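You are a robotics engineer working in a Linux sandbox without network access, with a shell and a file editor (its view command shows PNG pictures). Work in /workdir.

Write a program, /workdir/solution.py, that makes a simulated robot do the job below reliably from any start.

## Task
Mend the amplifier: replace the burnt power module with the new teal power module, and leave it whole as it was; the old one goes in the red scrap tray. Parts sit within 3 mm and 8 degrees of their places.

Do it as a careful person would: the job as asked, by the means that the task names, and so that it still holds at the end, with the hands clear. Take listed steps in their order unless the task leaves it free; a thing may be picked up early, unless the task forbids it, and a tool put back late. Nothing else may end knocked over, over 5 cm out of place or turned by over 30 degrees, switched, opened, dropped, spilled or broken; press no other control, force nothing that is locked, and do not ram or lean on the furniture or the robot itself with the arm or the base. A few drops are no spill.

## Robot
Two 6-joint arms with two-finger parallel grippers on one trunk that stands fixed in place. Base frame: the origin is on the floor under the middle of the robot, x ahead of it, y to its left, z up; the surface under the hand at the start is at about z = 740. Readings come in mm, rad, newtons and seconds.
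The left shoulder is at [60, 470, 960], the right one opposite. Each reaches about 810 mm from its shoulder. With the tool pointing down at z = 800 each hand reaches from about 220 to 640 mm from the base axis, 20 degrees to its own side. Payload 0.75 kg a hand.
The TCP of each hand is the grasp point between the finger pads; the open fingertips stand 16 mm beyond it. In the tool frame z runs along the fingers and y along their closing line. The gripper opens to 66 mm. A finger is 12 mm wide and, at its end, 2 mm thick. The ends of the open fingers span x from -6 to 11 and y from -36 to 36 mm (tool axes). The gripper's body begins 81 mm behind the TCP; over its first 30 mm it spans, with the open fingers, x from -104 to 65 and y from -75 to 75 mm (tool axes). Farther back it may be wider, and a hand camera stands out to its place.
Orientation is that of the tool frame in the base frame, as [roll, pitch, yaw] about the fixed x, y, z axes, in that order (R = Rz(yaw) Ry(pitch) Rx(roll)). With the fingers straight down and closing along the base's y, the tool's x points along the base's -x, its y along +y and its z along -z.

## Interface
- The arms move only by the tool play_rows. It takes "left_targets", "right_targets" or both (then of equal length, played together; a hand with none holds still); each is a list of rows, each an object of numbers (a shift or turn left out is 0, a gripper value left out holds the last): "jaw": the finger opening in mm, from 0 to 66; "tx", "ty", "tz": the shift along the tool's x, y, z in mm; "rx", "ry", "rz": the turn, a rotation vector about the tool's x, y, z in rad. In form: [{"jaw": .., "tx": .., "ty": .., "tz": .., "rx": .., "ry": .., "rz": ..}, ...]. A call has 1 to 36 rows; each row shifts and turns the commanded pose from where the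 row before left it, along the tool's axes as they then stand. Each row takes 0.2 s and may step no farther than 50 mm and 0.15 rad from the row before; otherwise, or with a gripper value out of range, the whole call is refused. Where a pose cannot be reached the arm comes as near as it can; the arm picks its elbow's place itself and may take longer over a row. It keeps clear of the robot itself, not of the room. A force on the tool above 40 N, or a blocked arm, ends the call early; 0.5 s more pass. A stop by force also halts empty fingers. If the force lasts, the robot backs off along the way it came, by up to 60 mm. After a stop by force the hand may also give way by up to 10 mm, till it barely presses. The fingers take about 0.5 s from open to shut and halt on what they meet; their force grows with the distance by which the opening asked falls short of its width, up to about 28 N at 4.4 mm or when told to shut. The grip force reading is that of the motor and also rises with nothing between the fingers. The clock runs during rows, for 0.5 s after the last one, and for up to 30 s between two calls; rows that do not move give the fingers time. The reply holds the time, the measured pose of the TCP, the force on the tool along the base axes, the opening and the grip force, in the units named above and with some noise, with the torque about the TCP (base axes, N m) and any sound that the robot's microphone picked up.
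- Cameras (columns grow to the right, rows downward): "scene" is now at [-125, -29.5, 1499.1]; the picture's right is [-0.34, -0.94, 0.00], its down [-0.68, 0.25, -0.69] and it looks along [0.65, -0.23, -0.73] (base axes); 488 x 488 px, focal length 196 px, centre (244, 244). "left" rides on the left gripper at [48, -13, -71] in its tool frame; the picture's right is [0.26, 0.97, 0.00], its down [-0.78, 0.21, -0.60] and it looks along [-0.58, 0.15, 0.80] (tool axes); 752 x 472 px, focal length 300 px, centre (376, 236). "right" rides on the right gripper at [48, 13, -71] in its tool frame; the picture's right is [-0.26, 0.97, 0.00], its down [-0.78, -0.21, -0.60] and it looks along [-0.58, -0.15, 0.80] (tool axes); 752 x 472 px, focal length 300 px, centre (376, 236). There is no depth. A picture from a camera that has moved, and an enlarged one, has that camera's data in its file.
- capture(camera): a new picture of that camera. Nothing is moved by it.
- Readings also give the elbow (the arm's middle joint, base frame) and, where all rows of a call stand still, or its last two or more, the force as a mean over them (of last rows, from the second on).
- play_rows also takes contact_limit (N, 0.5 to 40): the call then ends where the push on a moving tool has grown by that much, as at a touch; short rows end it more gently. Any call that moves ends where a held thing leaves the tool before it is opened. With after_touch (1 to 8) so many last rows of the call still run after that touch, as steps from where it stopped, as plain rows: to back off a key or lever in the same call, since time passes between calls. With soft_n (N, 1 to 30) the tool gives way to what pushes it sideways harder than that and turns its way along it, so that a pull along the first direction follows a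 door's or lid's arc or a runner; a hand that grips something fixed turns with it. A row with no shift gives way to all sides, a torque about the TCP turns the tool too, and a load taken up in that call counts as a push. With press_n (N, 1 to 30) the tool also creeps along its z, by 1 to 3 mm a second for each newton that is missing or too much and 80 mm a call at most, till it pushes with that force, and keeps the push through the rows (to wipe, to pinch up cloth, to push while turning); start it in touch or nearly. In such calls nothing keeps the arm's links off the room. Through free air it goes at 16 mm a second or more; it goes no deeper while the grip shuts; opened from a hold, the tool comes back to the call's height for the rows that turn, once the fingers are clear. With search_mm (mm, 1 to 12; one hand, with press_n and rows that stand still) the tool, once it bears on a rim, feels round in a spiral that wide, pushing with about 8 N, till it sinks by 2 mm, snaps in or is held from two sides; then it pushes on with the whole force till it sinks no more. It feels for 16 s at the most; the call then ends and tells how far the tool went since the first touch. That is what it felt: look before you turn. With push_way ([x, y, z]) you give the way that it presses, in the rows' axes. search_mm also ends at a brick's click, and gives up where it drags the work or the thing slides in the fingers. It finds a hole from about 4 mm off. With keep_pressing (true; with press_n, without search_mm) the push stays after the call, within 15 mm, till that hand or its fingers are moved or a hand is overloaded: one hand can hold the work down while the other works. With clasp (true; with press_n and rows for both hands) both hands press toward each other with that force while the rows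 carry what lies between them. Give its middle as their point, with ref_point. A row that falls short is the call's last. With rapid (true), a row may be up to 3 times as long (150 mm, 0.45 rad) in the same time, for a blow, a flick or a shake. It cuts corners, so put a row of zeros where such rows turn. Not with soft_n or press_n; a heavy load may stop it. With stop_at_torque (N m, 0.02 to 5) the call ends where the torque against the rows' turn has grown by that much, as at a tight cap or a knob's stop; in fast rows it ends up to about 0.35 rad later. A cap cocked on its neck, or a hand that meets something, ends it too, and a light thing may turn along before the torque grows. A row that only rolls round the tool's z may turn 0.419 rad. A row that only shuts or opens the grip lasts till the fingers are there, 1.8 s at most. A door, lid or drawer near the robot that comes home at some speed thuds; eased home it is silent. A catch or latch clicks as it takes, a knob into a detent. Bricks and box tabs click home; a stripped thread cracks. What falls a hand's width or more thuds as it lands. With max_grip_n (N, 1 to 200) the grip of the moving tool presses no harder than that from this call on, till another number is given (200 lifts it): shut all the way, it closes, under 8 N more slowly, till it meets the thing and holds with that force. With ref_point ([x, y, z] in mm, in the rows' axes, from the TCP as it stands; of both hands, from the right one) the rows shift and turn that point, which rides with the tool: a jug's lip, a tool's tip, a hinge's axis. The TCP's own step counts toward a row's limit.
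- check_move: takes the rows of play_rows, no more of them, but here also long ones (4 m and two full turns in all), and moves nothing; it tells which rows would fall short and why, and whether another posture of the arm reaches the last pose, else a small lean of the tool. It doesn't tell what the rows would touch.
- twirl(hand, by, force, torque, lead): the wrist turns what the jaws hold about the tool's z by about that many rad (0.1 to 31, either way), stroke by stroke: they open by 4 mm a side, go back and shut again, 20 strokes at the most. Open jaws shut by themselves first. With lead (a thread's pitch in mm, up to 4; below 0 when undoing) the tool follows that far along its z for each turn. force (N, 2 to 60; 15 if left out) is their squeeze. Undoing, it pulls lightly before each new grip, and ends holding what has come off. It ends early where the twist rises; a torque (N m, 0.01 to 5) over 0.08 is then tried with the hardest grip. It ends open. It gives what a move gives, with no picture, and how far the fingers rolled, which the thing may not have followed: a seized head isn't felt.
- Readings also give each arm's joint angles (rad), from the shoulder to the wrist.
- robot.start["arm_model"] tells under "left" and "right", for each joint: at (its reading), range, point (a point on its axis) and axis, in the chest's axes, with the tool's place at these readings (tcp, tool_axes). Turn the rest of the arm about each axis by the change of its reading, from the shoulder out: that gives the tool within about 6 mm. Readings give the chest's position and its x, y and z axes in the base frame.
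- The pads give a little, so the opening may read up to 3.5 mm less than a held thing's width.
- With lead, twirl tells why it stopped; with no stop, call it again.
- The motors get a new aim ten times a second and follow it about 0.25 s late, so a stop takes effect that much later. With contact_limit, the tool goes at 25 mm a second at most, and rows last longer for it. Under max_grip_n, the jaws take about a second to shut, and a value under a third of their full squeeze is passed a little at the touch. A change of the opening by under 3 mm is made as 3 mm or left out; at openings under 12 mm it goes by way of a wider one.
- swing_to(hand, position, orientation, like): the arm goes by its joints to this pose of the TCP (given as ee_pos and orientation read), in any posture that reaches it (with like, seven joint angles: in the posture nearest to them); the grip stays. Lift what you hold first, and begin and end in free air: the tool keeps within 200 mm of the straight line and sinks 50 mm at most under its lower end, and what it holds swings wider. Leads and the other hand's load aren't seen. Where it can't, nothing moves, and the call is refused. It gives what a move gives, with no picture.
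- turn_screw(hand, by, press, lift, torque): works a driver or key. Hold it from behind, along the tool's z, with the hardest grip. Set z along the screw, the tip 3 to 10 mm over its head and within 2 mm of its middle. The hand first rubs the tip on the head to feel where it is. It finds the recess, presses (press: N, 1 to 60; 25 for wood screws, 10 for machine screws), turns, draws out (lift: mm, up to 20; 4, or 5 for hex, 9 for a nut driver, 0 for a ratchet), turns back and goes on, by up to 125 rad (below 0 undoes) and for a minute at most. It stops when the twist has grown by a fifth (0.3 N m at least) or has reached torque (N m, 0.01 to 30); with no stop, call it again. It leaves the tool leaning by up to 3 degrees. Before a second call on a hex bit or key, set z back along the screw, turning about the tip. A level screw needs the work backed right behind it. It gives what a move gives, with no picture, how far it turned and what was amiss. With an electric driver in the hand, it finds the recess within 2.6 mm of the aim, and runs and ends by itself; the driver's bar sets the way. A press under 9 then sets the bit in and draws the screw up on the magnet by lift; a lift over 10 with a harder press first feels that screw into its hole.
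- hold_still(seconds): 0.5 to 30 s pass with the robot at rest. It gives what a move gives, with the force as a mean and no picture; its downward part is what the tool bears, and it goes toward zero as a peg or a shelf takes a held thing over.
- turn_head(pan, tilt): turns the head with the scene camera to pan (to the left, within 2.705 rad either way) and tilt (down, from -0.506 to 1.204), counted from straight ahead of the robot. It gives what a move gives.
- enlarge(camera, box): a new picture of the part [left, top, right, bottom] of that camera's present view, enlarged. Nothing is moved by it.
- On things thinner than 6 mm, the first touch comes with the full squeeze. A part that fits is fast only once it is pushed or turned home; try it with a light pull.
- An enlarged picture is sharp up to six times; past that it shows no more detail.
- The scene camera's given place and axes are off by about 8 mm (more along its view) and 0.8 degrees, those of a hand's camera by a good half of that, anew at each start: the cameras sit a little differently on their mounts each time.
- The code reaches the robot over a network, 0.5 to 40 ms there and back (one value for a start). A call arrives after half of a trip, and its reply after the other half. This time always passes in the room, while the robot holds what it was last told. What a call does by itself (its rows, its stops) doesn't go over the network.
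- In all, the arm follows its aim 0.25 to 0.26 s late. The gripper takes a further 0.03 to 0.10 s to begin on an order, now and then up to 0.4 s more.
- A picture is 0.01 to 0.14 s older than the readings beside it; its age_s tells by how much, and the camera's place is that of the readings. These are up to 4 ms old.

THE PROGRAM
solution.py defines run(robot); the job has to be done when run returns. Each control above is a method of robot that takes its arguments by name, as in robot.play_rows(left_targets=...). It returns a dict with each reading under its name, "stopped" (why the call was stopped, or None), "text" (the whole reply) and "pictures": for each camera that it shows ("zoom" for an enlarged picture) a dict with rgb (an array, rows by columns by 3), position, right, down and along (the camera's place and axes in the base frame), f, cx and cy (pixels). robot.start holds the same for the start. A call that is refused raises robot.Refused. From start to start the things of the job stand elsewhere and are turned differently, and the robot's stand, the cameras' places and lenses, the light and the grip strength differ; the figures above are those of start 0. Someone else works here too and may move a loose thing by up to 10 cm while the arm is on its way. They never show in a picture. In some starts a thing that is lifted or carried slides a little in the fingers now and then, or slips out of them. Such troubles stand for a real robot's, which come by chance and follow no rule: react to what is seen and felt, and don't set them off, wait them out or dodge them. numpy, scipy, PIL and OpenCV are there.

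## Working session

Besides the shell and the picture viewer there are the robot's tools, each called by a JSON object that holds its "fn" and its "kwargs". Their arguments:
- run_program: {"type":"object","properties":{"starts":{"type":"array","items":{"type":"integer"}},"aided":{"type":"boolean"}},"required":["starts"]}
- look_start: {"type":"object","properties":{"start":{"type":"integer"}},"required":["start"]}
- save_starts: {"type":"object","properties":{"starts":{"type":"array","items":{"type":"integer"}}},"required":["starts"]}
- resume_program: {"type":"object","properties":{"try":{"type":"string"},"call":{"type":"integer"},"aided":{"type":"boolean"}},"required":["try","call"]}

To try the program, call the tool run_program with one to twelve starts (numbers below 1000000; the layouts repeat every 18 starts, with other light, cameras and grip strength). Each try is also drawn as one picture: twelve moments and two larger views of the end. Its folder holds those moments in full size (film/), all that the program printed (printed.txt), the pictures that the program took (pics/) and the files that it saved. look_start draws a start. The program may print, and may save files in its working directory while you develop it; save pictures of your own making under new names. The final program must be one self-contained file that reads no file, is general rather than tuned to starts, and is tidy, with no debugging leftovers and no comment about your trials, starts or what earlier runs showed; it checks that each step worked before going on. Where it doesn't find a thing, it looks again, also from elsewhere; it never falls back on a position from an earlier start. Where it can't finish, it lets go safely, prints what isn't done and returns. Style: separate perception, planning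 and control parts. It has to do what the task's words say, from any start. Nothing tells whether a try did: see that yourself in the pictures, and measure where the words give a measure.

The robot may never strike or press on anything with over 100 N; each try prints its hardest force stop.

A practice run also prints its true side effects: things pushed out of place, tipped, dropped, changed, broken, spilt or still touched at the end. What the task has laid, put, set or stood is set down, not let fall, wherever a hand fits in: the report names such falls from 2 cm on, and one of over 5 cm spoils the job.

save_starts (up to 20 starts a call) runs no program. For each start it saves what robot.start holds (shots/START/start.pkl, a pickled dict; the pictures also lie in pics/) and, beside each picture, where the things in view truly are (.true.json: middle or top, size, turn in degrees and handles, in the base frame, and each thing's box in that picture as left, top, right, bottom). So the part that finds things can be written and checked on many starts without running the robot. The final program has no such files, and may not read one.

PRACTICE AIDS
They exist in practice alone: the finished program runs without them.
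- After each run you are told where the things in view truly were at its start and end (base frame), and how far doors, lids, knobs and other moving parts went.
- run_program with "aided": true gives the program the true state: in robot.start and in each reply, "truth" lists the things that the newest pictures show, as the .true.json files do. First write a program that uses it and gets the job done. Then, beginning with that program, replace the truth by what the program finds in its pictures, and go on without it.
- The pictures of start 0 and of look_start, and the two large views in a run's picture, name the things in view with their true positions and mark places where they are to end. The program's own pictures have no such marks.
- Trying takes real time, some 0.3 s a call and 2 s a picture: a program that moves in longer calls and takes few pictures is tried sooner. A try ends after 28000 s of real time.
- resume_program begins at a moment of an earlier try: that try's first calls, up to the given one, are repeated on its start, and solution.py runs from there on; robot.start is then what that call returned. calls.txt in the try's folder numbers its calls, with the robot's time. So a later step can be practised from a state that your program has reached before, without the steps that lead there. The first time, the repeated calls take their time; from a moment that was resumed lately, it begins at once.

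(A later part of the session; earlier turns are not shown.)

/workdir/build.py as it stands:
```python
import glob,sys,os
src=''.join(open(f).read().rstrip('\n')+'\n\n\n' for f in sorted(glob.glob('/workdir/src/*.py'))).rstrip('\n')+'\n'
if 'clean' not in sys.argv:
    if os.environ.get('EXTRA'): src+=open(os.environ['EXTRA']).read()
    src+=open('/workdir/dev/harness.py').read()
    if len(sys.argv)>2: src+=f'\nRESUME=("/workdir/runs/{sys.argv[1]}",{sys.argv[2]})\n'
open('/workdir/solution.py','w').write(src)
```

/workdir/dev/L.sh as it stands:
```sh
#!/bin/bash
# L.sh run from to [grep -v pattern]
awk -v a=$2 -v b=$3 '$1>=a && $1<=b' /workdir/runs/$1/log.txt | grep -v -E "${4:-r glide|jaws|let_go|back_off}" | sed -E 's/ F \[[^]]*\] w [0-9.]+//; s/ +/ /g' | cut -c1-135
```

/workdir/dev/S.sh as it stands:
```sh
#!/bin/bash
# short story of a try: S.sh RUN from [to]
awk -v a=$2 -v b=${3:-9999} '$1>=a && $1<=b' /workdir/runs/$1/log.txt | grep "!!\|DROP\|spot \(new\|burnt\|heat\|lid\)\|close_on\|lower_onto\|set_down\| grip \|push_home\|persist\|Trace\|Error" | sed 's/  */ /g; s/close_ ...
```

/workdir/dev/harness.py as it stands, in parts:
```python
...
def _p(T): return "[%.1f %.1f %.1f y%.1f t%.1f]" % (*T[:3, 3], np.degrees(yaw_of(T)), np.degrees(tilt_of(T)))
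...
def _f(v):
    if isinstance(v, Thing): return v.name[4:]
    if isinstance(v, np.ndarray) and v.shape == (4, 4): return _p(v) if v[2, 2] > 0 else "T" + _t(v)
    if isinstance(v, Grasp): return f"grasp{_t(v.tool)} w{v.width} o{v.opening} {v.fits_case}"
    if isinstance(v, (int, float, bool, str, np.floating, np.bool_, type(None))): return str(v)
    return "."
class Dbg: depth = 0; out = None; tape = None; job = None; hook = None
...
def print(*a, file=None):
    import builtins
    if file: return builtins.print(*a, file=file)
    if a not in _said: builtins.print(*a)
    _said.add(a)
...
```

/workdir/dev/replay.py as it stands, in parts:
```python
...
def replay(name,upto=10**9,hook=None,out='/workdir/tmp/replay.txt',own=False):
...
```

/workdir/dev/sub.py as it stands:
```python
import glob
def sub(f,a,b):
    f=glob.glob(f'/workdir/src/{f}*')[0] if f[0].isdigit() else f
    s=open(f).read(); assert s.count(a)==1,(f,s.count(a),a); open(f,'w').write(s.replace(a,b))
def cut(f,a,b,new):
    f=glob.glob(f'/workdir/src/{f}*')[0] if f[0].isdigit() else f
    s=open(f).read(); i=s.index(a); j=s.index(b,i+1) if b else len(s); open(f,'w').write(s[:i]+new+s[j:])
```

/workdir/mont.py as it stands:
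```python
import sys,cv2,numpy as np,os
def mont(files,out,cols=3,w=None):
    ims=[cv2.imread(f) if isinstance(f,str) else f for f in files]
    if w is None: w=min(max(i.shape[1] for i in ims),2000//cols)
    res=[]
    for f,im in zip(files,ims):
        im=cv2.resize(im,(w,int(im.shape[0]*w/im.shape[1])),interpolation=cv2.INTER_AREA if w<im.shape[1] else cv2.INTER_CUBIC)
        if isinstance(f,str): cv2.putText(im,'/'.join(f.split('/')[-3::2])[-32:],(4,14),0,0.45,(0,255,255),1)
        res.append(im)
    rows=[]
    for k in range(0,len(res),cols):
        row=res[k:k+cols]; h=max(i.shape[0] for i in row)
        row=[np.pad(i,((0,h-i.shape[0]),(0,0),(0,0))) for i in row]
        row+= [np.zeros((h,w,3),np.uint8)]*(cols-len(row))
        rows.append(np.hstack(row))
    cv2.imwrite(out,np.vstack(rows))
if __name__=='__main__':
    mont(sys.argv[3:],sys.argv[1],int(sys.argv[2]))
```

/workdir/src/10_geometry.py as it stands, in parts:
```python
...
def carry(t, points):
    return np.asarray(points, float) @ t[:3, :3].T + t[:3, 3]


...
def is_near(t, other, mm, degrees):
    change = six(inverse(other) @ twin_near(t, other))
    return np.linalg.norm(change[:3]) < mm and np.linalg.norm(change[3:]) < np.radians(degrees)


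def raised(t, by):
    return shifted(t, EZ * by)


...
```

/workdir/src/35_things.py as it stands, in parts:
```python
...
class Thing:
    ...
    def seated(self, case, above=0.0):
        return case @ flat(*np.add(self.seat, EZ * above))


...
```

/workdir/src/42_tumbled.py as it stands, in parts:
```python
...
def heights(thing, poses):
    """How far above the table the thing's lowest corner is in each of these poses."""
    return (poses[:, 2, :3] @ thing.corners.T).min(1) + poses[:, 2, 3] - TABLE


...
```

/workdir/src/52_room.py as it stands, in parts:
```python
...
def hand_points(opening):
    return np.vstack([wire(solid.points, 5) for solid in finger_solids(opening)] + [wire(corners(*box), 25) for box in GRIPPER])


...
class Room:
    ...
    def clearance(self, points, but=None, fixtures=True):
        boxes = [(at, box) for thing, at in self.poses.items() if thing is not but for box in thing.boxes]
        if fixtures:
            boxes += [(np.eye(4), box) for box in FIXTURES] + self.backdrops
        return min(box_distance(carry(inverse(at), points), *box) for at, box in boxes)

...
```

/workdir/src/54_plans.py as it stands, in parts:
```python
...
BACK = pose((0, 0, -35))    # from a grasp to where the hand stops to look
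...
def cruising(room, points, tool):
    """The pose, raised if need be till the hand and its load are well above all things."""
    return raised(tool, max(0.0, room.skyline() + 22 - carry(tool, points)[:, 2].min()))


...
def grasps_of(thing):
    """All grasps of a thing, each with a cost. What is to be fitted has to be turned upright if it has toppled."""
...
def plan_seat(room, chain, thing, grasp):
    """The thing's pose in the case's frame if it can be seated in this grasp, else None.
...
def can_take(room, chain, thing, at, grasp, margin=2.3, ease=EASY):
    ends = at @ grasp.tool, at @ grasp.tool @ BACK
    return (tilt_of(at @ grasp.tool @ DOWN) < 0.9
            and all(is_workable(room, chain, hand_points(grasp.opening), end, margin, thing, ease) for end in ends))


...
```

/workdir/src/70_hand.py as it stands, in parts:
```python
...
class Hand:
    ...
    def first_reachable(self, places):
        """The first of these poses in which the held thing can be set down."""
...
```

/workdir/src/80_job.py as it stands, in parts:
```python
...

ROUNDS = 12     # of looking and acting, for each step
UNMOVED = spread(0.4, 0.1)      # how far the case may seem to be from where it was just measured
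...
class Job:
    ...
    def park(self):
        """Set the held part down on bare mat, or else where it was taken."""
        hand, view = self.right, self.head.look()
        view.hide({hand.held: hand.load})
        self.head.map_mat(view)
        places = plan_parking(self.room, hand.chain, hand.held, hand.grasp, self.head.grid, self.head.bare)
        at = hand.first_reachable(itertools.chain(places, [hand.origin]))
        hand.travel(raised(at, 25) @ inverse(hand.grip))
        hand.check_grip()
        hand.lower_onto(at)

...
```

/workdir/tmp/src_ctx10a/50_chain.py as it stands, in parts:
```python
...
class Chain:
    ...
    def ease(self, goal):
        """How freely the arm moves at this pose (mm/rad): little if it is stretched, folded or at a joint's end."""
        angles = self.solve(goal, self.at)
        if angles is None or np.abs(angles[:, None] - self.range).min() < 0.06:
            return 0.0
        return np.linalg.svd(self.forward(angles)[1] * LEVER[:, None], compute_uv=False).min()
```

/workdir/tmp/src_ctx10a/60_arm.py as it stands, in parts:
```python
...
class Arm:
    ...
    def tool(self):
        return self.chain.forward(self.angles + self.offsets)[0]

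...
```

{"fn": "run_program", "kwargs": {"starts": [193,194,195,196,197,198,199,200,201,202,203,204], "aided": true}}

```text
start 193: the program ran to its end; ended at 352 s after 306 calls; force stops 0; side effects: none; picture: runs/052_start193/film.png
truly, at the start (base frame, mm): teal power module middle [397.0, -172.0, 752.0], turned 54.0 degrees; amplifier lid middle [455.0, -30.0, 810.0], turned -90.0 degrees; red scrap tray top [525.0, -300.0, 744.0], turned -90.0 degrees; amplifier middle [449.0, -30.0, 770.0], turned -90.0 degrees; red scrap tray middle [525.0, -300.0, 753.0], turned -90.0 degrees; module carrier middle [362.0, -219.0, 746.0], turned -88.0 degrees
truly, at the end (base frame, mm): teal power module middle [456.0, -58.0, 762.0], turned 90.0 degrees; heat sink middle [456.0, -58.0, 782.0], turned -89.0 degrees; amplifier lid middle [456.0, -30.0, 810.0], turned -90.0 degrees; burnt power module middle [527.0, -296.0, 754.0], turned 90.0 degrees; red scrap tray top [525.0, -300.0, 744.0], turned -90.0 degrees; module carrier middle [361.0, -221.0, 746.0], turned -88.0 degrees; red scrap tray middle [525.0, -300.0, 753.0], turned -90.0 degrees; amplifier middle [450.0, -30.0, 770.0], turned -89.0 degrees
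The amplifier is mended.

start 194: the program ran to its end; ended at 361 s after 320 calls; force stops 0; side effects: none; picture: runs/052_start194/film.png
truly, at the start (base frame, mm): teal power module middle [296.0, -160.0, 750.0], turned -111.0 degrees; amplifier lid middle [405.0, -30.0, 810.0], turned -90.0 degrees; red scrap tray top [475.0, -300.0, 744.0], turned -90.0 degrees; amplifier middle [399.0, -30.0, 770.0], turned -90.0 degrees; module carrier middle [335.0, -245.0, 746.0], turned -90.0 degrees; leaflet middle [647.0, 89.0, 873.0], turned -77.0 degrees; red scrap tray middle [475.0, -300.0, 753.0], turned -90.0 degrees
truly, at the end (base frame, mm): heat sink middle [406.0, -58.0, 782.0], turned -89.0 degrees; amplifier lid middle [406.0, -30.0, 810.0], turned -89.0 degrees; burnt power module middle [476.0, -296.0, 754.0], turned 90.0 degrees; red scrap tray top [476.0, -300.0, 744.0], turned -90.0 degrees; module carrier middle [335.0, -245.0, 746.0], turned -90.0 degrees; red scrap tray middle [476.0, -300.0, 753.0], turned -90.0 degrees; amplifier middle [400.0, -30.0, 770.0], turned -89.0 degrees
The amplifier is mended.

start 195: the program ran to its end; ended at 348 s after 326 calls; force stops 0; side effects: none; picture: runs/052_start195/film.png
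truly, at the start (base frame, mm): teal power module middle [414.0, -169.0, 750.0], turned 96.0 degrees; amplifier lid middle [455.0, -30.0, 810.0], turned -90.0 degrees; red scrap tray top [525.0, -300.0, 744.0], turned -90.0 degrees; amplifier middle [449.0, -30.0, 770.0], turned -90.0 degrees; module carrier middle [385.0, -245.0, 746.0], turned -90.0 degrees; leaflet middle [664.0, 14.0, 873.0], turned -82.0 degrees; red scrap tray middle [525.0, -300.0, 753.0], turned -90.0 degrees
truly, at the end (base frame, mm): heat sink middle [454.0, -59.0, 782.0], turned -90.0 degrees; amplifier lid middle [454.0, -31.0, 810.0], turned -90.0 degrees; burnt power module middle [530.0, -296.0, 754.0], turned 90.0 degrees; red scrap tray top [525.0, -300.0, 744.0], turned -90.0 degrees; module carrier middle [385.0, -245.0, 746.0], turned -90.0 degrees; red scrap tray middle [525.0, -300.0, 753.0], turned -90.0 degrees; amplifier middle [448.0, -31.0, 770.0], turned -90.0 degrees
The amplifier is mended.

start 196: the program ran to its end; ended at 645 s after 537 calls; force stops 0; side effects: none; picture: runs/052_start196/film.png
truly, at the start (base frame, mm): teal power module middle [456.0, -140.0, 750.0], turned -131.0 degrees; amplifier lid middle [355.0, -30.0, 810.0], turned -90.0 degrees; red scrap tray top [425.0, -300.0, 744.0], turned -90.0 degrees; amplifier middle [349.0, -30.0, 770.0], turned -90.0 degrees; red scrap tray middle [425.0, -300.0, 753.0], turned -90.0 degrees; module carrier middle [285.0, -245.0, 746.0], turned -90.0 degrees; leaflet middle [665.0, -119.0, 873.0], turned -102.0 degrees
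truly, at the end (base frame, mm): teal power module middle [354.0, -59.0, 762.0], turned 90.0 degrees; heat sink middle [571.0, -445.0, 750.0], turned -89.0 degrees; amplifier lid middle [389.0, -489.0, 756.0], turned -179.0 degrees; burnt power module middle [427.0, -300.0, 754.0], turned 90.0 degrees; red scrap tray top [425.0, -300.0, 744.0], turned -90.0 degrees; red scrap tray middle [425.0, -300.0, 753.0], turned -90.0 degrees; module carrier middle [285.0, -245.0, 746.0], turned -90.0 degrees; amplifier middle [348.0, -31.0, 770.0], turned -91.0 degrees
refit the heat sink: the heat sink is no longer seen where it was
refit the heat sink: stopped in row 11 (right hand): the held thing left the tool; the commanded pose is now the measured one
refit the heat sink: stopped in row 9 (right hand): the held thing left the tool; the commanded pose is now the measured one
Not done: refit the heat sink; refit the lid

start 197: the program ran to its end; ended at 355 s after 317 calls; force stops 0; side effects: none; picture: runs/052_start197/film.png
truly, at the start (base frame, mm): teal power module middle [328.0, -133.0, 750.0], turned 131.0 degrees; amplifier lid middle [455.0, -30.0, 810.0], turned -90.0 degrees; red scrap tray top [494.0, -211.0, 744.0], turned 170.0 degrees; module carrier middle [385.0, -245.0, 746.0], turned -90.0 degrees; red scrap tray middle [494.0, -211.0, 753.0], turned 170.0 degrees; amplifier middle [449.0, -30.0, 770.0], turned -90.0 degrees
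truly, at the end (base frame, mm): heat sink middle [456.0, -58.0, 782.0], turned -89.0 degrees; amplifier lid middle [455.0, -30.0, 810.0], turned -89.0 degrees; burnt power module middle [494.0, -206.0, 754.0], turned -10.0 degrees; red scrap tray top [494.0, -211.0, 744.0], turned 170.0 degrees; module carrier middle [385.0, -245.0, 746.0], turned -90.0 degrees; red scrap tray middle [494.0, -211.0, 753.0], turned 170.0 degrees; amplifier middle [449.0, -30.0, 770.0], turned -89.0 degrees
The amplifier is mended.

start 198: the program ran to its end; ended at 343 s after 318 calls; force stops 0; side effects: none; picture: runs/052_start198/film.png
truly, at the start (base frame, mm): teal power module middle [320.0, -119.0, 750.0], turned 3.0 degrees; amplifier lid middle [455.0, -30.0, 810.0], turned -90.0 degrees; red scrap tray top [525.0, -300.0, 744.0], turned -90.0 degrees; amplifier middle [449.0, -30.0, 770.0], turned -90.0 degrees; module carrier middle [385.0, -245.0, 746.0], turned -90.0 degrees; red scrap tray middle [525.0, -300.0, 753.0], turned -90.0 degrees
truly, at the end (base frame, mm): teal power module middle [456.0, -58.0, 762.0], turned 90.0 degrees; heat sink middle [456.0, -58.0, 782.0], turned -90.0 degrees; amplifier lid middle [456.0, -30.0, 810.0], turned -90.0 degrees; burnt power module middle [525.0, -297.0, 754.0], turned 90.0 degrees; red scrap tray top [525.0, -300.0, 744.0], turned -90.0 degrees; module carrier middle [385.0, -245.0, 746.0], turned -90.0 degrees; red scrap tray middle [525.0, -300.0, 753.0], turned -90.0 degrees; amplifier middle [450.0, -30.0, 770.0], turned -90.0 degrees
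The amplifier is mended.

start 199: the program ran to its end; ended at 341 s after 314 calls; force stops 0; side effects: none; picture: runs/052_start199/film.png
truly, at the start (base frame, mm): teal power module middle [530.0, -176.0, 750.0], turned 20.0 degrees; amplifier lid middle [455.0, -30.0, 810.0], turned -90.0 degrees; red scrap tray top [525.0, -300.0, 744.0], turned -90.0 degrees; red scrap tray middle [525.0, -300.0, 753.0], turned -90.0 degrees; module carrier middle [385.0, -245.0, 746.0], turned -90.0 degrees; amplifier middle [449.0, -30.0, 770.0], turned -90.0 degrees
truly, at the end (base frame, mm): heat sink middle [456.0, -58.0, 782.0], turned -89.0 degrees; amplifier lid middle [456.0, -30.0, 810.0], turned -90.0 degrees; burnt power module middle [532.0, -295.0, 754.0], turned 90.0 degrees; red scrap tray top [527.0, -299.0, 744.0], turned -90.0 degrees; module carrier middle [385.0, -245.0, 746.0], turned -90.0 degrees; red scrap tray middle [527.0, -299.0, 753.0], turned -90.0 degrees; amplifier middle [450.0, -30.0, 770.0], turned -89.0 degrees
The amplifier is mended.

start 200: the program ran to its end; ended at 352 s after 322 calls; force stops 0; side effects: none; picture: runs/052_start200/film.png
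truly, at the start (base frame, mm): teal power module middle [420.0, -188.0, 750.0], turned -107.0 degrees; amplifier lid middle [405.0, -30.0, 810.0], turned -90.0 degrees; red scrap tray top [475.0, -300.0, 744.0], turned -90.0 degrees; amplifier middle [399.0, -30.0, 770.0], turned -90.0 degrees; red scrap tray middle [475.0, -300.0, 753.0], turned -90.0 degrees; module carrier middle [335.0, -245.0, 746.0], turned -90.0 degrees; leaflet middle [655.0, -100.0, 873.0], turned -91.0 degrees
truly, at the end (base frame, mm): heat sink middle [408.0, -58.0, 782.0], turned -88.0 degrees; amplifier lid middle [407.0, -30.0, 810.0], turned -88.0 degrees; burnt power module middle [474.0, -298.0, 754.0], turned 90.0 degrees; red scrap tray top [475.0, -300.0, 744.0], turned -90.0 degrees; module carrier middle [335.0, -245.0, 746.0], turned -90.0 degrees; red scrap tray middle [475.0, -300.0, 753.0], turned -90.0 degrees; amplifier middle [401.0, -30.0, 770.0], turned -88.0 degrees
The amplifier is mended.

start 201: the program ran to its end; ended at 372 s after 346 calls; force stops 0; side effects: none; picture: runs/052_start201/film.png
truly, at the start (base frame, mm): teal power module middle [419.0, -162.0, 750.0], turned -146.0 degrees; amplifier lid middle [455.0, -30.0, 810.0], turned -90.0 degrees; red scrap tray top [525.0, -300.0, 744.0], turned -90.0 degrees; amplifier middle [449.0, -30.0, 770.0], turned -90.0 degrees; module carrier middle [385.0, -245.0, 746.0], turned -90.0 degrees; red scrap tray middle [525.0, -300.0, 753.0], turned -90.0 degrees; leaflet middle [750.0, -113.0, 873.0], turned -75.0 degrees
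truly, at the end (base frame, mm): heat sink middle [455.0, -59.0, 782.0], turned -90.0 degrees; amplifier lid middle [455.0, -31.0, 810.0], turned -90.0 degrees; burnt power module middle [528.0, -295.0, 754.0], turned 91.0 degrees; red scrap tray top [526.0, -300.0, 744.0], turned -90.0 degrees; module carrier middle [385.0, -245.0, 746.0], turned -90.0 degrees; red scrap tray middle [526.0, -300.0, 753.0], turned -90.0 degrees; amplifier middle [449.0, -31.0, 770.0], turned -90.0 degrees
refit the heat sink: stopped in row 6 (right hand): the held thing left the tool; the commanded pose is now the measured one
The amplifier is mended.

start 202: the program ran to its end; ended at 356 s after 320 calls; force stops 0; side effects: none; picture: runs/052_start202/film.png
truly, at the start (base frame, mm): teal power module middle [288.0, -157.0, 750.0], turned 135.0 degrees; amplifier lid middle [405.0, -30.0, 810.0], turned -90.0 degrees; red scrap tray top [475.0, -300.0, 744.0], turned -90.0 degrees; red scrap tray middle [475.0, -300.0, 753.0], turned -90.0 degrees; module carrier middle [335.0, -245.0, 746.0], turned -90.0 degrees; amplifier middle [399.0, -30.0, 770.0], turned -90.0 degrees; leaflet middle [685.0, -87.0, 873.0], turned -94.0 degrees
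truly, at the end (base frame, mm): teal power module middle [406.0, -57.0, 762.0], turned -90.0 degrees; heat sink middle [406.0, -57.0, 782.0], turned -90.0 degrees; amplifier lid middle [406.0, -29.0, 810.0], turned -90.0 degrees; burnt power module middle [478.0, -294.0, 754.0], turned 90.0 degrees; red scrap tray top [476.0, -299.0, 744.0], turned -90.0 degrees; module carrier middle [335.0, -245.0, 746.0], turned -90.0 degrees; red scrap tray middle [476.0, -299.0, 753.0], turned -90.0 degrees; amplifier middle [400.0, -29.0, 770.0], turned -90.0 degrees
fit the new module: the new module is no longer seen where it was
fit the new module: right hand out of reach, approached as far as the arm can
The amplifier is mended.

start 203: the program ran to its end; ended at 336 s after 300 calls; force stops 0; side effects: none; picture: runs/052_start203/film.png
truly, at the start (base frame, mm): teal power module middle [283.0, -154.0, 750.0], turned 26.0 degrees; amplifier lid middle [405.0, -30.0, 810.0], turned -90.0 degrees; red scrap tray top [475.0, -300.0, 744.0], turned -90.0 degrees; amplifier middle [399.0, -30.0, 770.0], turned -90.0 degrees; module carrier middle [335.0, -245.0, 746.0], turned -90.0 degrees; red scrap tray middle [475.0, -300.0, 753.0], turned -90.0 degrees; leaflet middle [703.0, -77.0, 873.0], turned -79.0 degrees
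truly, at the end (base frame, mm): teal power module middle [406.0, -58.0, 762.0], turned 90.0 degrees; heat sink middle [406.0, -58.0, 782.0], turned -90.0 degrees; amplifier lid middle [406.0, -30.0, 810.0], turned -89.0 degrees; burnt power module middle [478.0, -296.0, 754.0], turned 90.0 degrees; red scrap tray top [475.0, -300.0, 744.0], turned -90.0 degrees; module carrier middle [335.0, -245.0, 746.0], turned -90.0 degrees; red scrap tray middle [475.0, -300.0, 753.0], turned -90.0 degrees; amplifier middle [400.0, -30.0, 770.0], turned -89.0 degrees
The amplifier is mended.

start 204: the program ran to its end; ended at 361 s after 338 calls; force stops 0; side effects: none; picture: runs/052_start204/film.png
truly, at the start (base frame, mm): teal power module middle [428.0, -198.0, 750.0], turned -10.0 degrees; amplifier lid middle [405.0, -30.0, 810.0], turned -90.0 degrees; red scrap tray top [475.0, -300.0, 744.0], turned -90.0 degrees; amplifier middle [399.0, -30.0, 770.0], turned -90.0 degrees; module carrier middle [335.0, -245.0, 746.0], turned -90.0 degrees; red scrap tray middle [475.0, -300.0, 753.0], turned -90.0 degrees
truly, at the end (base frame, mm): heat sink middle [407.0, -58.0, 782.0], turned -89.0 degrees; amplifier lid middle [406.0, -30.0, 810.0], turned -89.0 degrees; burnt power module middle [477.0, -298.0, 754.0], turned 90.0 degrees; red scrap tray top [475.0, -300.0, 744.0], turned -90.0 degrees; module carrier middle [335.0, -245.0, 746.0], turned -90.0 degrees; red scrap tray middle [475.0, -300.0, 753.0], turned -90.0 degrees; amplifier middle [400.0, -30.0, 770.0], turned -89.0 degrees
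The amplifier is mended.
```

```bash
cd /workdir && grep -n "persist refit the heat" runs/052_start196/log.txt; W=150 dev/S.sh 052_start196 235 | grep -v CANNOT | head -110
```

```text
247: 204 persist refit the heat sink
 247 spot heat sink [568.3 -457.1 737.1 y0.0 t0.3] (1.0, 251) 1 true(570 -441 750 y1 t0)
 248 heat sink grasp[2.8 0.0 24.0 y0.0 t0.0] w46 o60 False
 251 spot heat sink None (0.14, 278) 1 true(573 -515 750 y0 t0)
 251 !! confirm Trouble('the heat sink is no longer seen where it was')
 260 spot heat sink None (1.0, 129) 10 true(573 -524 750 y-1 t0)
 263 spot heat sink [569.3 -540.1 737.2 y-1.9 t0.4] (1.0, 262) 7 true(573 -524 750 y-1 t0)
 264 heat sink grasp[2.8 0.0 24.0 y0.0 t0.0] w46 o60 False
 267 spot heat sink [569.4 -540.4 736.1 y-2.0 t0.5] (0.93, 277) 1 true(573 -524 750 y-1 t0)
 269 spot heat sink [569.3 -540.2 736.5 y-1.9 t0.6] (0.89, 199) 1 true(573 -524 750 y-1 t0)
 272 grip 0.3 -0.0 1.7 0.3 0.9 0.1 load [567.6 -541.4 819.1 y-2.3 t1.1] true(571 -524 833 y-1 t0)
 276 grip 0.3 -0.0 1.7 0.3 0.9 0.1 load [568.6 -459.5 764.4 y0.1 t0.3] true(570 -443 777 y1 t0)
 276 lower_onto [570.0 -460.0 740.0 y0.0 t0.0]
 290 spot heat sink [568.3 -459.2 737.2 y-0.0 t0.4] (1.0, 251) 1 true(570 -443 750 y1 t0)
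 291 heat sink grasp[2.8 0.0 24.0 y0.0 t0.0] w46 o60 False
 294 spot heat sink [568.6 -459.6 737.0 y-0.1 t0.5] (0.95, 277) 1 true(570 -443 750 y1 t0)
 296 spot heat sink [568.6 -459.2 737.0 y-0.1 t0.5] (0.91, 200) 1 true(570 -443 750 y1 t0)
 299 grip 0.3 -0.1 0.7 0.2 0.5 0.1 load [567.6 -461.5 818.2 y-0.3 t0.8] true(569 -445 831 y1 t1)
 303 grip 0.3 -0.0 0.7 0.2 0.5 0.1 load [570.7 -459.2 764.8 y0.0 t0.3] true(572 -443 778 y1 t0)
 303 lower_onto [570.0 -460.0 740.0 y0.0 t0.0]
 317 spot heat sink [566.9 -460.9 737.0 y0.2 t0.3] (0.99, 252) 1 true(569 -445 750 y2 t0)
 318 heat sink grasp[2.8 0.0 24.0 y0.0 t0.0] w46 o60 False
 321 spot heat sink [567.3 -461.7 736.9 y0.1 t0.5] (0.95, 277) 1 true(569 -445 750 y2 t0)
 324 spot heat sink [567.4 -461.1 736.9 y0.2 t0.6] (0.91, 199) 1 true(569 -445 750 y2 t0)
 327 grip -0.6 -0.0 1.0 0.3 0.7 0.1 load [567.1 -464.2 819.9 y-0.3 t0.5] true(568 -447 833 y1 t1)
 331 grip -0.7 -0.0 1.0 0.3 0.7 0.0 load [571.2 -458.8 766.3 y0.1 t0.1] true(573 -443 779 y1 t1)
 331 lower_onto [570.0 -460.0 740.0 y0.0 t0.0]
 345 spot heat sink [568.2 -461.0 737.0 y0.1 t0.4] (0.99, 251) 1 true(570 -445 750 y1 t0)
 346 heat sink grasp[2.8 0.0 24.0 y0.0 t0.0] w46 o60 False
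 349 spot heat sink [568.6 -461.1 736.7 y0.1 t0.5] (0.96, 271) 1 true(570 -445 750 y1 t0)
 357 spot heat sink [568.4 -461.1 736.9 y0.2 t0.5] (0.92, 201) 1 true(570 -445 750 y1 t0)
 362 grip 0.7 -0.0 0.9 0.3 -0.0 -0.3 load [566.3 -463.2 817.8 y0.2 t1.0] true(568 -446 831 y2 t0)
 366 grip 0.6 0.0 0.9 0.3 -0.1 -0.3 load [572.7 -461.2 768.8 y-0.2 t0.4] true(574 -445 782 y1 t1)
 366 lower_onto [570.0 -460.0 740.0 y0.0 t0.0]
 380 spot heat sink [568.5 -459.0 737.4 y0.1 t0.3] (0.99, 254) 1 true(571 -443 750 y1 t0)
 381 heat sink grasp[2.8 0.0 24.0 y0.0 t0.0] w46 o60 False
 384 spot heat sink [568.7 -459.5 736.9 y0.1 t0.5] (0.96, 277) 1 true(571 -443 750 y1 t0)
 386 spot heat sink [568.6 -459.2 737.0 y0.1 t0.6] (0.93, 203) 1 true(571 -443 750 y1 t0)
 389 grip -0.2 -0.0 0.1 0.2 0.8 -0.1 load [569.2 -460.1 821.7 y-0.2 t0.7] true(571 -443 834 y1 t0)
 393 grip -0.2 -0.0 0.1 0.2 0.8 -0.1 load [569.3 -460.0 763.9 y0.1 t0.5] true(571 -444 777 y2 t0)
 393 lower_onto [570.0 -460.0 740.0 y0.0 t0.0]
 407 spot heat sink [568.9 -459.6 736.9 y-0.4 t0.3] (1.0, 254) 1 true(571 -444 750 y1 t0)
 408 heat sink grasp[2.8 0.0 24.0 y0.0 t0.0] w46 o60 False
 411 spot heat sink [569.0 -459.9 736.9 y-0.4 t0.5] (0.95, 276) 1 true(571 -444 750 y1 t0)
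 415 spot heat sink [569.0 -459.9 736.9 y-0.3 t0.6] (0.91, 200) 1 true(571 -444 750 y1 t0)
 418 grip 0.9 0.1 1.7 0.1 -1.3 0.1 load [568.1 -458.8 817.4 y-0.8 t0.5] true(569 -442 831 y1 t0)
 422 grip 0.6 -0.0 2.0 0.3 0.2 0.2 load [568.6 -459.1 765.1 y0.3 t1.4] true(570 -443 778 y2 t1)
 422 lower_onto [570.0 -460.0 740.0 y0.0 t0.0]
 436 spot heat sink [568.1 -461.8 737.1 y-0.6 t0.3] (1.0, 254) 1 true(570 -446 750 y1 t0)
 437 heat sink grasp[2.8 0.0 24.0 y0.0 t0.0] w46 o60 False
 440 spot heat sink [568.4 -462.2 736.7 y-0.6 t0.4] (0.96, 272) 1 true(570 -446 750 y1 t0)
 442 spot heat sink [568.3 -462.0 737.0 y-0.5 t0.5] (0.93, 200) 1 true(570 -446 750 y1 t0)
 445 grip 0.0 0.2 1.0 0.2 -0.8 0.1 load [566.9 -462.7 819.8 y-0.8 t0.8] true(568 -446 833 y1 t0)
 449 grip -0.2 -0.0 1.3 0.3 0.5 0.2 load [569.3 -461.3 766.3 y0.1 t1.4] true(571 -445 779 y1 t1)
 449 lower_onto [570.0 -460.0 740.0 y0.0 t0.0]
 463 spot heat sink [568.7 -458.8 737.0 y-0.2 t0.3] (1.0, 252) 1 true(571 -443 750 y1 t0)
 464 heat sink grasp[2.8 0.0 24.0 y0.0 t0.0] w46 o60 False
 467 spot heat sink [568.5 -459.3 736.9 y-0.1 t0.4] (0.94, 274) 1 true(571 -443 750 y1 t0)
 471 spot heat sink [568.7 -459.1 737.1 y-0.1 t0.6] (0.94, 197) 1 true(571 -443 750 y1 t0)
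 477 !! glide Trouble('stopped in row 11 (right hand): the held thing left the tool; the commanded pose is now the measured one')
 488 spot heat sink [568.2 -466.1 737.2 y1.5 t0.3] (1.0, 277) 7 true(570 -450 750 y3 t0)
 489 heat sink grasp[2.8 0.0 24.0 y0.0 t0.0] w46 o60 False
 492 spot heat sink [567.9 -466.1 736.8 y1.6 t0.5] (0.95, 277) 1 true(570 -450 750 y3 t0)
 494 spot heat sink [567.9 -466.1 736.8 y1.6 t0.6] (0.91, 202) 1 true(570 -450 750 y3 t0)
 496 !! glide Trouble('stopped in row 9 (right hand): the held thing left the tool; the commanded pose is now the measured one')
 507 spot heat sink [559.1 -466.0 737.4 y-1.0 t0.4] (1.0, 270) 7 true(561 -450 750 y0 t0)
 508 heat sink grasp[2.8 0.0 24.0 y0.0 t0.0] w46 o60 False
 511 spot heat sink [559.3 -466.1 736.8 y-1.0 t0.5] (0.94, 277) 1 true(561 -450 750 y0 t0)
 513 spot heat sink [559.0 -465.8 737.0 y-0.9 t0.7] (0.89, 206) 1 true(561 -450 750 y0 t0)
 520 grip 0.6 -0.0 1.4 0.2 0.2 0.1 load [556.4 -467.0 812.7 y-0.6 t1.7] true(558 -450 826 y1 t1)
 524 grip 0.6 -0.0 1.4 0.2 0.1 0.1 load [570.3 -457.8 766.3 y0.2 t0.3] true(572 -442 779 y2 t1)
 524 lower_onto [570.0 -460.0 740.0 y0.0 t0.0]
 533 persist draw the hands back
```

```bash
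cd /workdir && awk '$1>=60 && $1<=135' runs/052_start196/log.txt | grep "park\|lower_onto\|cannot\|grasp\[" | sed -E 's/ +/ /g' | cut -c1-150; awk '$1>=286 && $1<=304' runs/052_start196/log.txt | sed -E 's/ +/ /g' | cut -c1-150; cat dev/t79.py | head -20
```

```text
 73 park
 77 lower_onto [570.0 -460.0 740.0 y0.0 t0.0]
 108 close_on burnt module grasp[-0.0 -5.0 2.0 y-90.0 t15.0] w32 o46 True
 286 r glide [362.5 -93.7 875.4 y89.8 t0.2] miss 0.1 -1.5 -0.2 -0.2 -0.0 0.2 F [ -8 -10 -1] w 59.4
 287 spot amplifier [362.6 -41.3 799.9 y-2.0 t0.0] (0.99, 273) 1 true(348 -31 770 y-1 t0)
 287 observe heat sink
 289 r glide [569.1 -487.0 840.0 y90.1 t0.2] miss -0.5 -1.5 -1.4 0.1 -0.1 -0.1 F [-14 2 1] w 59.4
 290 spot heat sink [568.3 -459.2 737.2 y-0.0 t0.4] (1.0, 251) 1 true(570 -443 750 y1 t0)
 290 pick heat sink
 291 grasp[2.8 0.0 24.0 y0.0 t0.0] w46 o60 False
 291 close_on heat sink grasp[2.8 0.0 24.0 y0.0 t0.0] w46 o60 False
 292 r jaws [569.4 -487.1 840.1 y90.1 t0.2] miss F [-12 2 1] w 59.4
 293 r glide [572.6 -459.6 798.8 y0.3 t0.4] miss -1.5 0.4 -2.7 -0.1 0.4 -0.3 F [2 1 4] w 59.4
 294 spot heat sink [568.6 -459.6 737.0 y-0.1 t0.5] (0.95, 277) 1 true(570 -443 750 y1 t0)
 294 r settle [572.6 -459.6 798.8 y0.3 t0.4] miss -1.2 0.0 -2.8 -0.1 0.4 -0.3 F [2 1 4] w 59.4 True
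 295 r glide [571.3 -459.1 760.4 y-0.1 t0.1] miss 0.1 -0.5 0.6 -0.1 -0.1 0.1 F [ 1 -1 3] w 59.4
 295 r settle [571.3 -459.1 760.4 y-0.1 t0.1] miss 0.1 -0.5 0.6 -0.1 -0.1 0.1 F [ 1 -1 3] w 59.4 True
 296 spot heat sink [568.6 -459.2 737.0 y-0.1 t0.5] (0.91, 200) 1 true(570 -443 750 y1 t0)
 296 r settle [571.3 -459.1 760.4 y-0.1 t0.1] miss 0.1 -0.1 0.6 -0.1 -0.1 0.1 F [ 1 -1 3] w 59.4 True
 297 r jaws [571.2 -459.3 760.2 y-0.1 t0.1] miss F [0 0 6] w 45.4
 297 lift T[571.2 -459.3 760.2 y-0.1 t0.1]
 298 r glide [570.2 -461.3 841.5 y-0.4 t0.5] miss 1.0 2.0 4.0 0.5 -0.2 0.3 F [ 0 -1 -7] w 45.4
 299 grip 0.3 -0.1 0.7 0.2 0.5 0.1 load [567.6 -461.5 818.2 y-0.3 t0.8] true(569 -445 831 y1 t1)
 299 park
 302 r glide [573.1 -459.2 788.1 y-0.1 t0.2] miss -0.8 -0.7 0.2 -0.2 -0.3 -0.0 F [2 0 4] w 45.4
 303 grip 0.3 -0.0 0.7 0.2 0.5 0.1 load [570.7 -459.2 764.8 y0.0 t0.3] true(572 -443 778 y1 t0)
 303 lower_onto [570.0 -460.0 740.0 y0.0 t0.0]
 304 r settle [572.6 -459.3 783.6 y-0.1 t0.7] miss -0.3 -0.6 -0.3 -0.1 0.2 -0.0 F [2 0 3] w 45.4 True
import sys; from replay import replay
import numpy as np, cv2, itertools
m=replay(sys.argv[1],int(sys.argv[2]))
job=m.Dbg.job; g=m.__dict__
for k,v in job.room.poses.items(): print(k.name,m._p(v))
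print('backdrops',job.room.backdrops)
h=job.head; print('bare',h.bare.mean())
pic=[v for n,kw,q in m.Dbg.tape.tape for k,v in q.get('pictures',{}).items() if kw.get('camera')=='scene']
ims=[cv2.imdecode(v['png'],1)[:,:,::-1] for v in pic]
for v,im in zip(pic,ims): print(m.mat_tint(m.Picture({**v,'rgb':im[:,:,::-1]})))
b=cv2.resize((h.bare*255).astype('u1')[::-1,::-1],None,fx=2.5,fy=2.5,interpolation=0)
from mont import mont
H=max(i.shape[0] for i in ims+[b])
out=np.hstack([np.pad(i,((0,H-i.shape[0]),(0,0),(0,0))) for i in [ims[0],ims[-1],np.dstack([b]*3)]])
cv2.imwrite('tmp/v.png',out)
hand=job.right
print(len(list(m.free_places(job.room,hand.chain,hand.held,h.grid,h.bare))))
```

```bash
cd /workdir && cat > dev/t92.py <<'E'
import sys; from replay import replay
import numpy as np, cv2, itertools
m=replay('052_start196',290,own=True)
job=m.Dbg.job; room=job.room; chain=job.right.chain; S=m.SINK
for k,v in room.poses.items(): print(k.name,m._p(v))
print([m._p(a) for a,_ in room.backdrops])
at=room.poses[S]; case=room.poses[m.CASE]
for c,g in m.grasps_of(S):
    if g.fits_case:
        seat=S.seated(np.eye(4)); t=case@seat@g.tool; pts=m.hand_points(g.opening)
        print(round(c),m._f(g),'seat: clear %.1f ease %.1f %.1f'%(room.clearance(m.carry(t,pts),S),chain.ease(t),chain.ease(m.raised(m.cruising(room,pts,t),15))),m.plan_seat(room,chain,S,g) is not None,'take',[('%.1f'%room.clearance(m.carry(e,pts),S),'%.1f'%chain.ease(e),'%.1f'%chain.ease(m.raised(m.cruising(room,pts,e),15))) for e in (at@g.tool,at@g.tool@m.BACK)])
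E
PYTHONPATH=$PYTHONPATH:dev:. python3 dev/t92.py; awk '$1>=55 && $1<=78' runs/052_start196/log.txt | grep "spot\|grasp\[\|offsets" | sed -E 's/ +/ /g' | cut -c1-150;  grep offsets runs/052_start196/log.txt
```

```text
refit the heat sink: the heat sink is no longer seen where it was
replay: stop
the amplifier [362.6 -41.3 799.9 y-2.0 t0.0]
the scrap tray [427.1 -311.5 764.5 y-1.4 t0.0]
the carrier [295.1 -257.0 752.0 y0.0 t0.0]
the lid [386.5 -500.3 745.7 y-90.4 t0.0]
the burnt module [428.7 -311.9 764.0 y178.5 t0.0]
the new module [361.7 -69.2 772.5 y-2.0 t0.0]
the heat sink [568.3 -459.2 737.2 y-0.0 t0.0]
['[542.8 -320.7 740.0 y-11.4 t18.0]']
0 grasp[0.0 2.8 21.5 y90.0 t0.0] w40 o54 True seat: clear 11.5 ease 45.9 45.6 True take [('2.1', '45.1', '44.8'), ('10.9', '45.3', '44.8')]
18 grasp[0.0 2.8 21.5 y90.0 t0.0] w40 o48 True seat: clear 8.9 ease 45.9 45.6 True take [('2.1', '45.1', '44.8'), ('10.9', '45.3', '44.8')]
8 grasp[0.0 5.0 20.5 y90.0 t15.0] w40 o54 True seat: clear 11.1 ease 38.9 38.3 True take [('-14.6', '43.9', '44.4'), ('-16.8', '44.3', '44.2')]
26 grasp[0.0 5.0 20.5 y90.0 t15.0] w40 o48 True seat: clear 8.3 ease 38.9 38.3 True take [('-14.6', '43.9', '44.4'), ('-16.8', '44.3', '44.2')]
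8 grasp[0.0 0.4 21.9 y90.0 t15.0] w40 o54 True seat: clear 11.1 ease 39.0 45.1 True take [('0.9', '44.2', '44.7'), ('34.7', '44.6', '44.6')]
26 grasp[0.0 0.4 21.9 y90.0 t15.0] w40 o48 True seat: clear 8.3 ease 39.0 45.1 True take [('0.9', '44.2', '44.7'), ('34.7', '44.6', '44.6')]
180 grasp[-0.0 -2.8 21.5 y-90.0 t0.0] w40 o54 True seat: clear 11.5 ease 46.6 46.3 True take [('2.1', '45.2', '44.9'), ('37.1', '45.3', '44.9')]
198 grasp[-0.0 -2.8 21.5 y-90.0 t0.0] w40 o48 True seat: clear 8.9 ease 46.6 46.3 True take [('2.1', '45.2', '44.9'), ('37.1', '45.3', '44.9')]
188 grasp[-0.0 -5.0 20.5 y-90.0 t15.0] w40 o54 True seat: clear 11.1 ease 38.3 44.6 True take [('0.9', '44.1', '44.7'), ('34.7', '44.6', '44.6')]
206 grasp[-0.0 -5.0 20.5 y-90.0 t15.0] w40 o48 True seat: clear 8.3 ease 38.3 44.6 True take [('0.9', '44.1', '44.7'), ('34.7', '44.6', '44.6')]
188 grasp[-0.0 -0.4 21.9 y-90.0 t15.0] w40 o54 True seat: clear 11.1 ease 40.1 39.6 True take [('0.9', '44.0', '44.5'), ('8.7', '44.4', '44.3')]
206 grasp[-0.0 -0.4 21.9 y-90.0 t15.0] w40 o48 True seat: clear 8.3 ease 40.1 39.6 True take [('0.9', '44.0', '44.5'), ('8.7', '44.4', '44.3')]
 57 spot amplifier [363.3 -40.7 800.0 y-1.5 t0.1] (0.96, 218) 1 true(349 -31 770 y0 t0)
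 58 spot heat sink [362.6 -68.8 772.1 y-1.4 t0.3] (0.97, 257) 1 true(355 -59 782 y0 t0)
 59 grasp[0.0 2.8 21.5 y90.0 t0.0] w40 o54 True
 59 close_on heat sink grasp[0.0 2.8 21.5 y90.0 t0.0] w40 o54 True
 62 spot heat sink [362.4 -68.6 771.8 y-1.5 t0.3] (0.97, 292) 1 true(355 -59 782 y0 t0)
 67 spot heat sink [362.3 -68.6 771.7 y-1.5 t0.2] (0.96, 246) 1 true(355 -59 782 y0 t0)
  12    offsets [ 0.0  0.2  0.3 -5.0  0.6  0.0] [363.3 -43.5 802.0 y-2.4 t0.0] miss 0.0
  14    offsets [-0.0  0.4 -0.1 -5.0  0.6 -1.0] [364.1 -40.9 802.0 y-1.4 t0.0] miss 0.3
  16    offsets [ 0.0  0.5 -0.3 -4.9  0.8 -0.8] [364.3 -40.7 802.0 y-1.5 t0.0] miss 0.5
  18    offsets [ 0.0  0.5 -0.4 -4.9  0.9 -0.9] [364.0 -40.4 802.0 y-1.5 t0.0] miss 0.4
  96     offsets [ 0.0  0.1 -0.3  1.1 -2.3  0.0] [358.8 -33.9 800.0 y-2.1 t0.0] miss 0.0
  98     offsets [ 0.0  0.2 -0.4  1.1 -2.4  1.7] [362.2 -33.9 800.0 y-0.4 t0.0] miss 0.3
 100     offsets [ 0.0  0.5 -1.0  1.0 -2.3  1.6] [363.5 -35.4 800.0 y-0.5 t0.0] miss 0.4
 102     offsets [ 0.0  0.1 -0.2  1.0 -2.7  1.2] [362.0 -33.8 800.0 y-0.9 t0.0] miss 0.8
```

```bash
cd /workdir && cat > tmp/ed.py <<'E'
from sub import *
sub('54','''    ends = at @ grasp.tool, at @ grasp.tool @ BACK
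''','''    at = raised(at, max(0, -heights(thing, at[None])[0]))    # it may be measured as sunk into the table
    ends = at @ grasp.tool, at @ grasp.tool @ BACK
''')
sub('80','''        at = hand.first_reachable(itertools.chain(places, [hand.origin]))
''','''        others = (at for at in places if not is_near(at, hand.origin, 30, 30))
        at = hand.first_reachable(itertools.chain(others, [hand.origin]))
''')
sub('80','ROUNDS = 12 ','ROUNDS = 16 ')
E
PYTHONPATH=$PYTHONPATH:dev:. python3 tmp/ed.py; grep -n "!!" runs/052_start202/log.txt | cut -c1-150; dev/L.sh 052_start202 168 205 "jaws|let_go|back_off"
```

```text
212: 170     !! confirm Trouble('the new module is no longer seen where it was')
228: 180    !! choose_grasp Trouble('the fingers cannot get at the new module')
234: 184     !! lean Trouble('right hand out of reach, approached as far as the arm can')
 169 r glide [282.7 -155.7 800.3 y-44.8 t0.0] miss -0.0 -0.4 -1.3 0.0 -0.0 0.3
 170 spot new module None (0.09, 131) 1 true(238 -134 750 y46 t0)
 170 !! confirm Trouble('the new module is no longer seen where it was')
 170 recover
 170 end_brace
 171 r glide [281.6 -156.4 837.5 y-44.7 t0.2] miss 1.1 0.7 1.6 0.0 -0.2 -0.1
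 173 fit new module
 173 gauge_case new module
 173 observe amplifier
 175 r glide [396.8 -79.5 872.2 y89.9 t0.1] miss -0.2 0.9 3.3 0.1 0.0 0.1
 176 spot amplifier [396.7 -25.1 800.2 y1.0 t0.2] (0.98, 317) 1 true(400 -29 770 y0 t0)
 176 observe new module
 178 r glide [281.7 -174.1 839.4 y90.2 t0.5] miss -1.0 -1.0 -0.5 -0.2 0.5 -0.2
 179 spot new module [229.4 -128.9 754.8 y46.3 t0.9] (0.93, 92) 3 true(238 -134 750 y46 t0)
 179 look_round new module
 180 spot carrier [327.6 -241.8 752.7 y0.3 t0.1] (1.0, 29) 2 true(335 -245 746 y0 t0)
 180 pick new module
 180 !! choose_grasp Trouble('the fingers cannot get at the new module')
 180 drag T[229.4 -128.9 770.5 y90.0 t0.0]
 182 r glide [230.0 -128.5 792.6 y89.9 t0.2] miss -0.7 -0.4 -2.1 0.1 -0.1 0.1
 182 r settle [230.0 -128.5 792.6 y89.9 t0.2] miss -0.7 -0.4 -2.1 0.1 -0.1 0.1 True
 183 r glide [229.8 -128.3 775.8 y90.0 t0.1] miss -0.4 -0.6 -0.3 -0.1 0.0 -0.0
 184 !! lean Trouble('right hand out of reach, approached as far as the arm can')
 184 recover
 184 end_brace
 185 r glide [227.6 -130.1 830.6 y90.2 t0.3] miss 3.2 2.2 8.3 0.6 -0.2 -0.1
 187 fit new module
 187 gauge_case new module
 187 observe amplifier
 189 r glide [397.2 -82.2 874.7 y90.2 t0.3] miss -0.6 3.1 0.5 0.0 -0.2 -0.2
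 190 spot amplifier [396.5 -24.9 800.2 y1.0 t0.2] (0.95, 319) 1 true(400 -29 770 y0 t0)
 190 observe new module
 192 r glide [209.9 -124.9 846.4 y0.1 t0.8] miss -1.5 -4.1 -7.6 -0.8 0.3 -0.1
 193 spot new module [228.9 -134.3 759.4 y46.5 t1.7] (0.97, 131) 1 true(237 -136 750 y46 t0)
 193 look_round new module
 194 spot carrier [326.4 -237.5 749.9 y-91.5 t3.8] (1.0, 27) 2 true(335 -245 746 y0 t0)
 194 pick new module
 195 grasp[-0.0 -5.0 2.0 y-90.0 t15.0] w32 o46 True
 195 close_on new module grasp[-0.0 -5.0 2.0 y-90.0 t15.0] w32 o46 True
 197 r glide [239.7 -142.4 794.4 y-43.9 t14.8] miss -0.6 -1.5 0.8 0.3 0.0 0.4
 198 spot new module [230.2 -134.2 760.5 y46.1 t0.6] (1.0, 108) 1 true(237 -136 750 y46 t0)
 199 r settle [240.9 -143.9 794.5 y-43.7 t15.0] miss -0.5 0.0 1.7 0.2 -0.2 -0.3 True
 200 r glide [233.8 -137.9 763.0 y-44.0 t14.9] miss 0.0 0.3 -0.5 0.3 -0.2 0.0
 200 r settle [233.8 -137.9 763.0 y-44.0 t14.9] miss 0.0 0.3 -0.5 0.3 -0.2 0.0 True
 201 spot new module [230.4 -134.4 760.2 y46.1 t0.3] (1.0, 108) 1 true(237 -136 750 y46 t0)
 201 r settle [233.8 -137.9 763.0 y-44.0 t14.9] miss 0.3 0.1 -0.8 0.3 -0.2 0.0 True
 202 lift T[233.4 -137.6 762.4 y-44.0 t15.1]
 203 r glide [231.5 -137.8 843.8 y-43.4 t15.2] miss 1.9 0.2 1.5 -0.0 -0.1 -0.6
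 204 grip 0.1 -0.3 -0.2 0.5 0.7 0.1 load [228.1 -134.5 841.7 y46.7 t1.2] true(235 -137 831 y47 t1)
 204 seat new module [0.0 -28.0 -27.4 y180.0 t0.0]
 205 r glide [398.1 -49.0 807.6 y90.7 t14.3] miss -1.1 0.8 0.4 -0.3 -0.3 0.2
```

```bash
cd /workdir && python3 build.py
```

```text
(no output)
```

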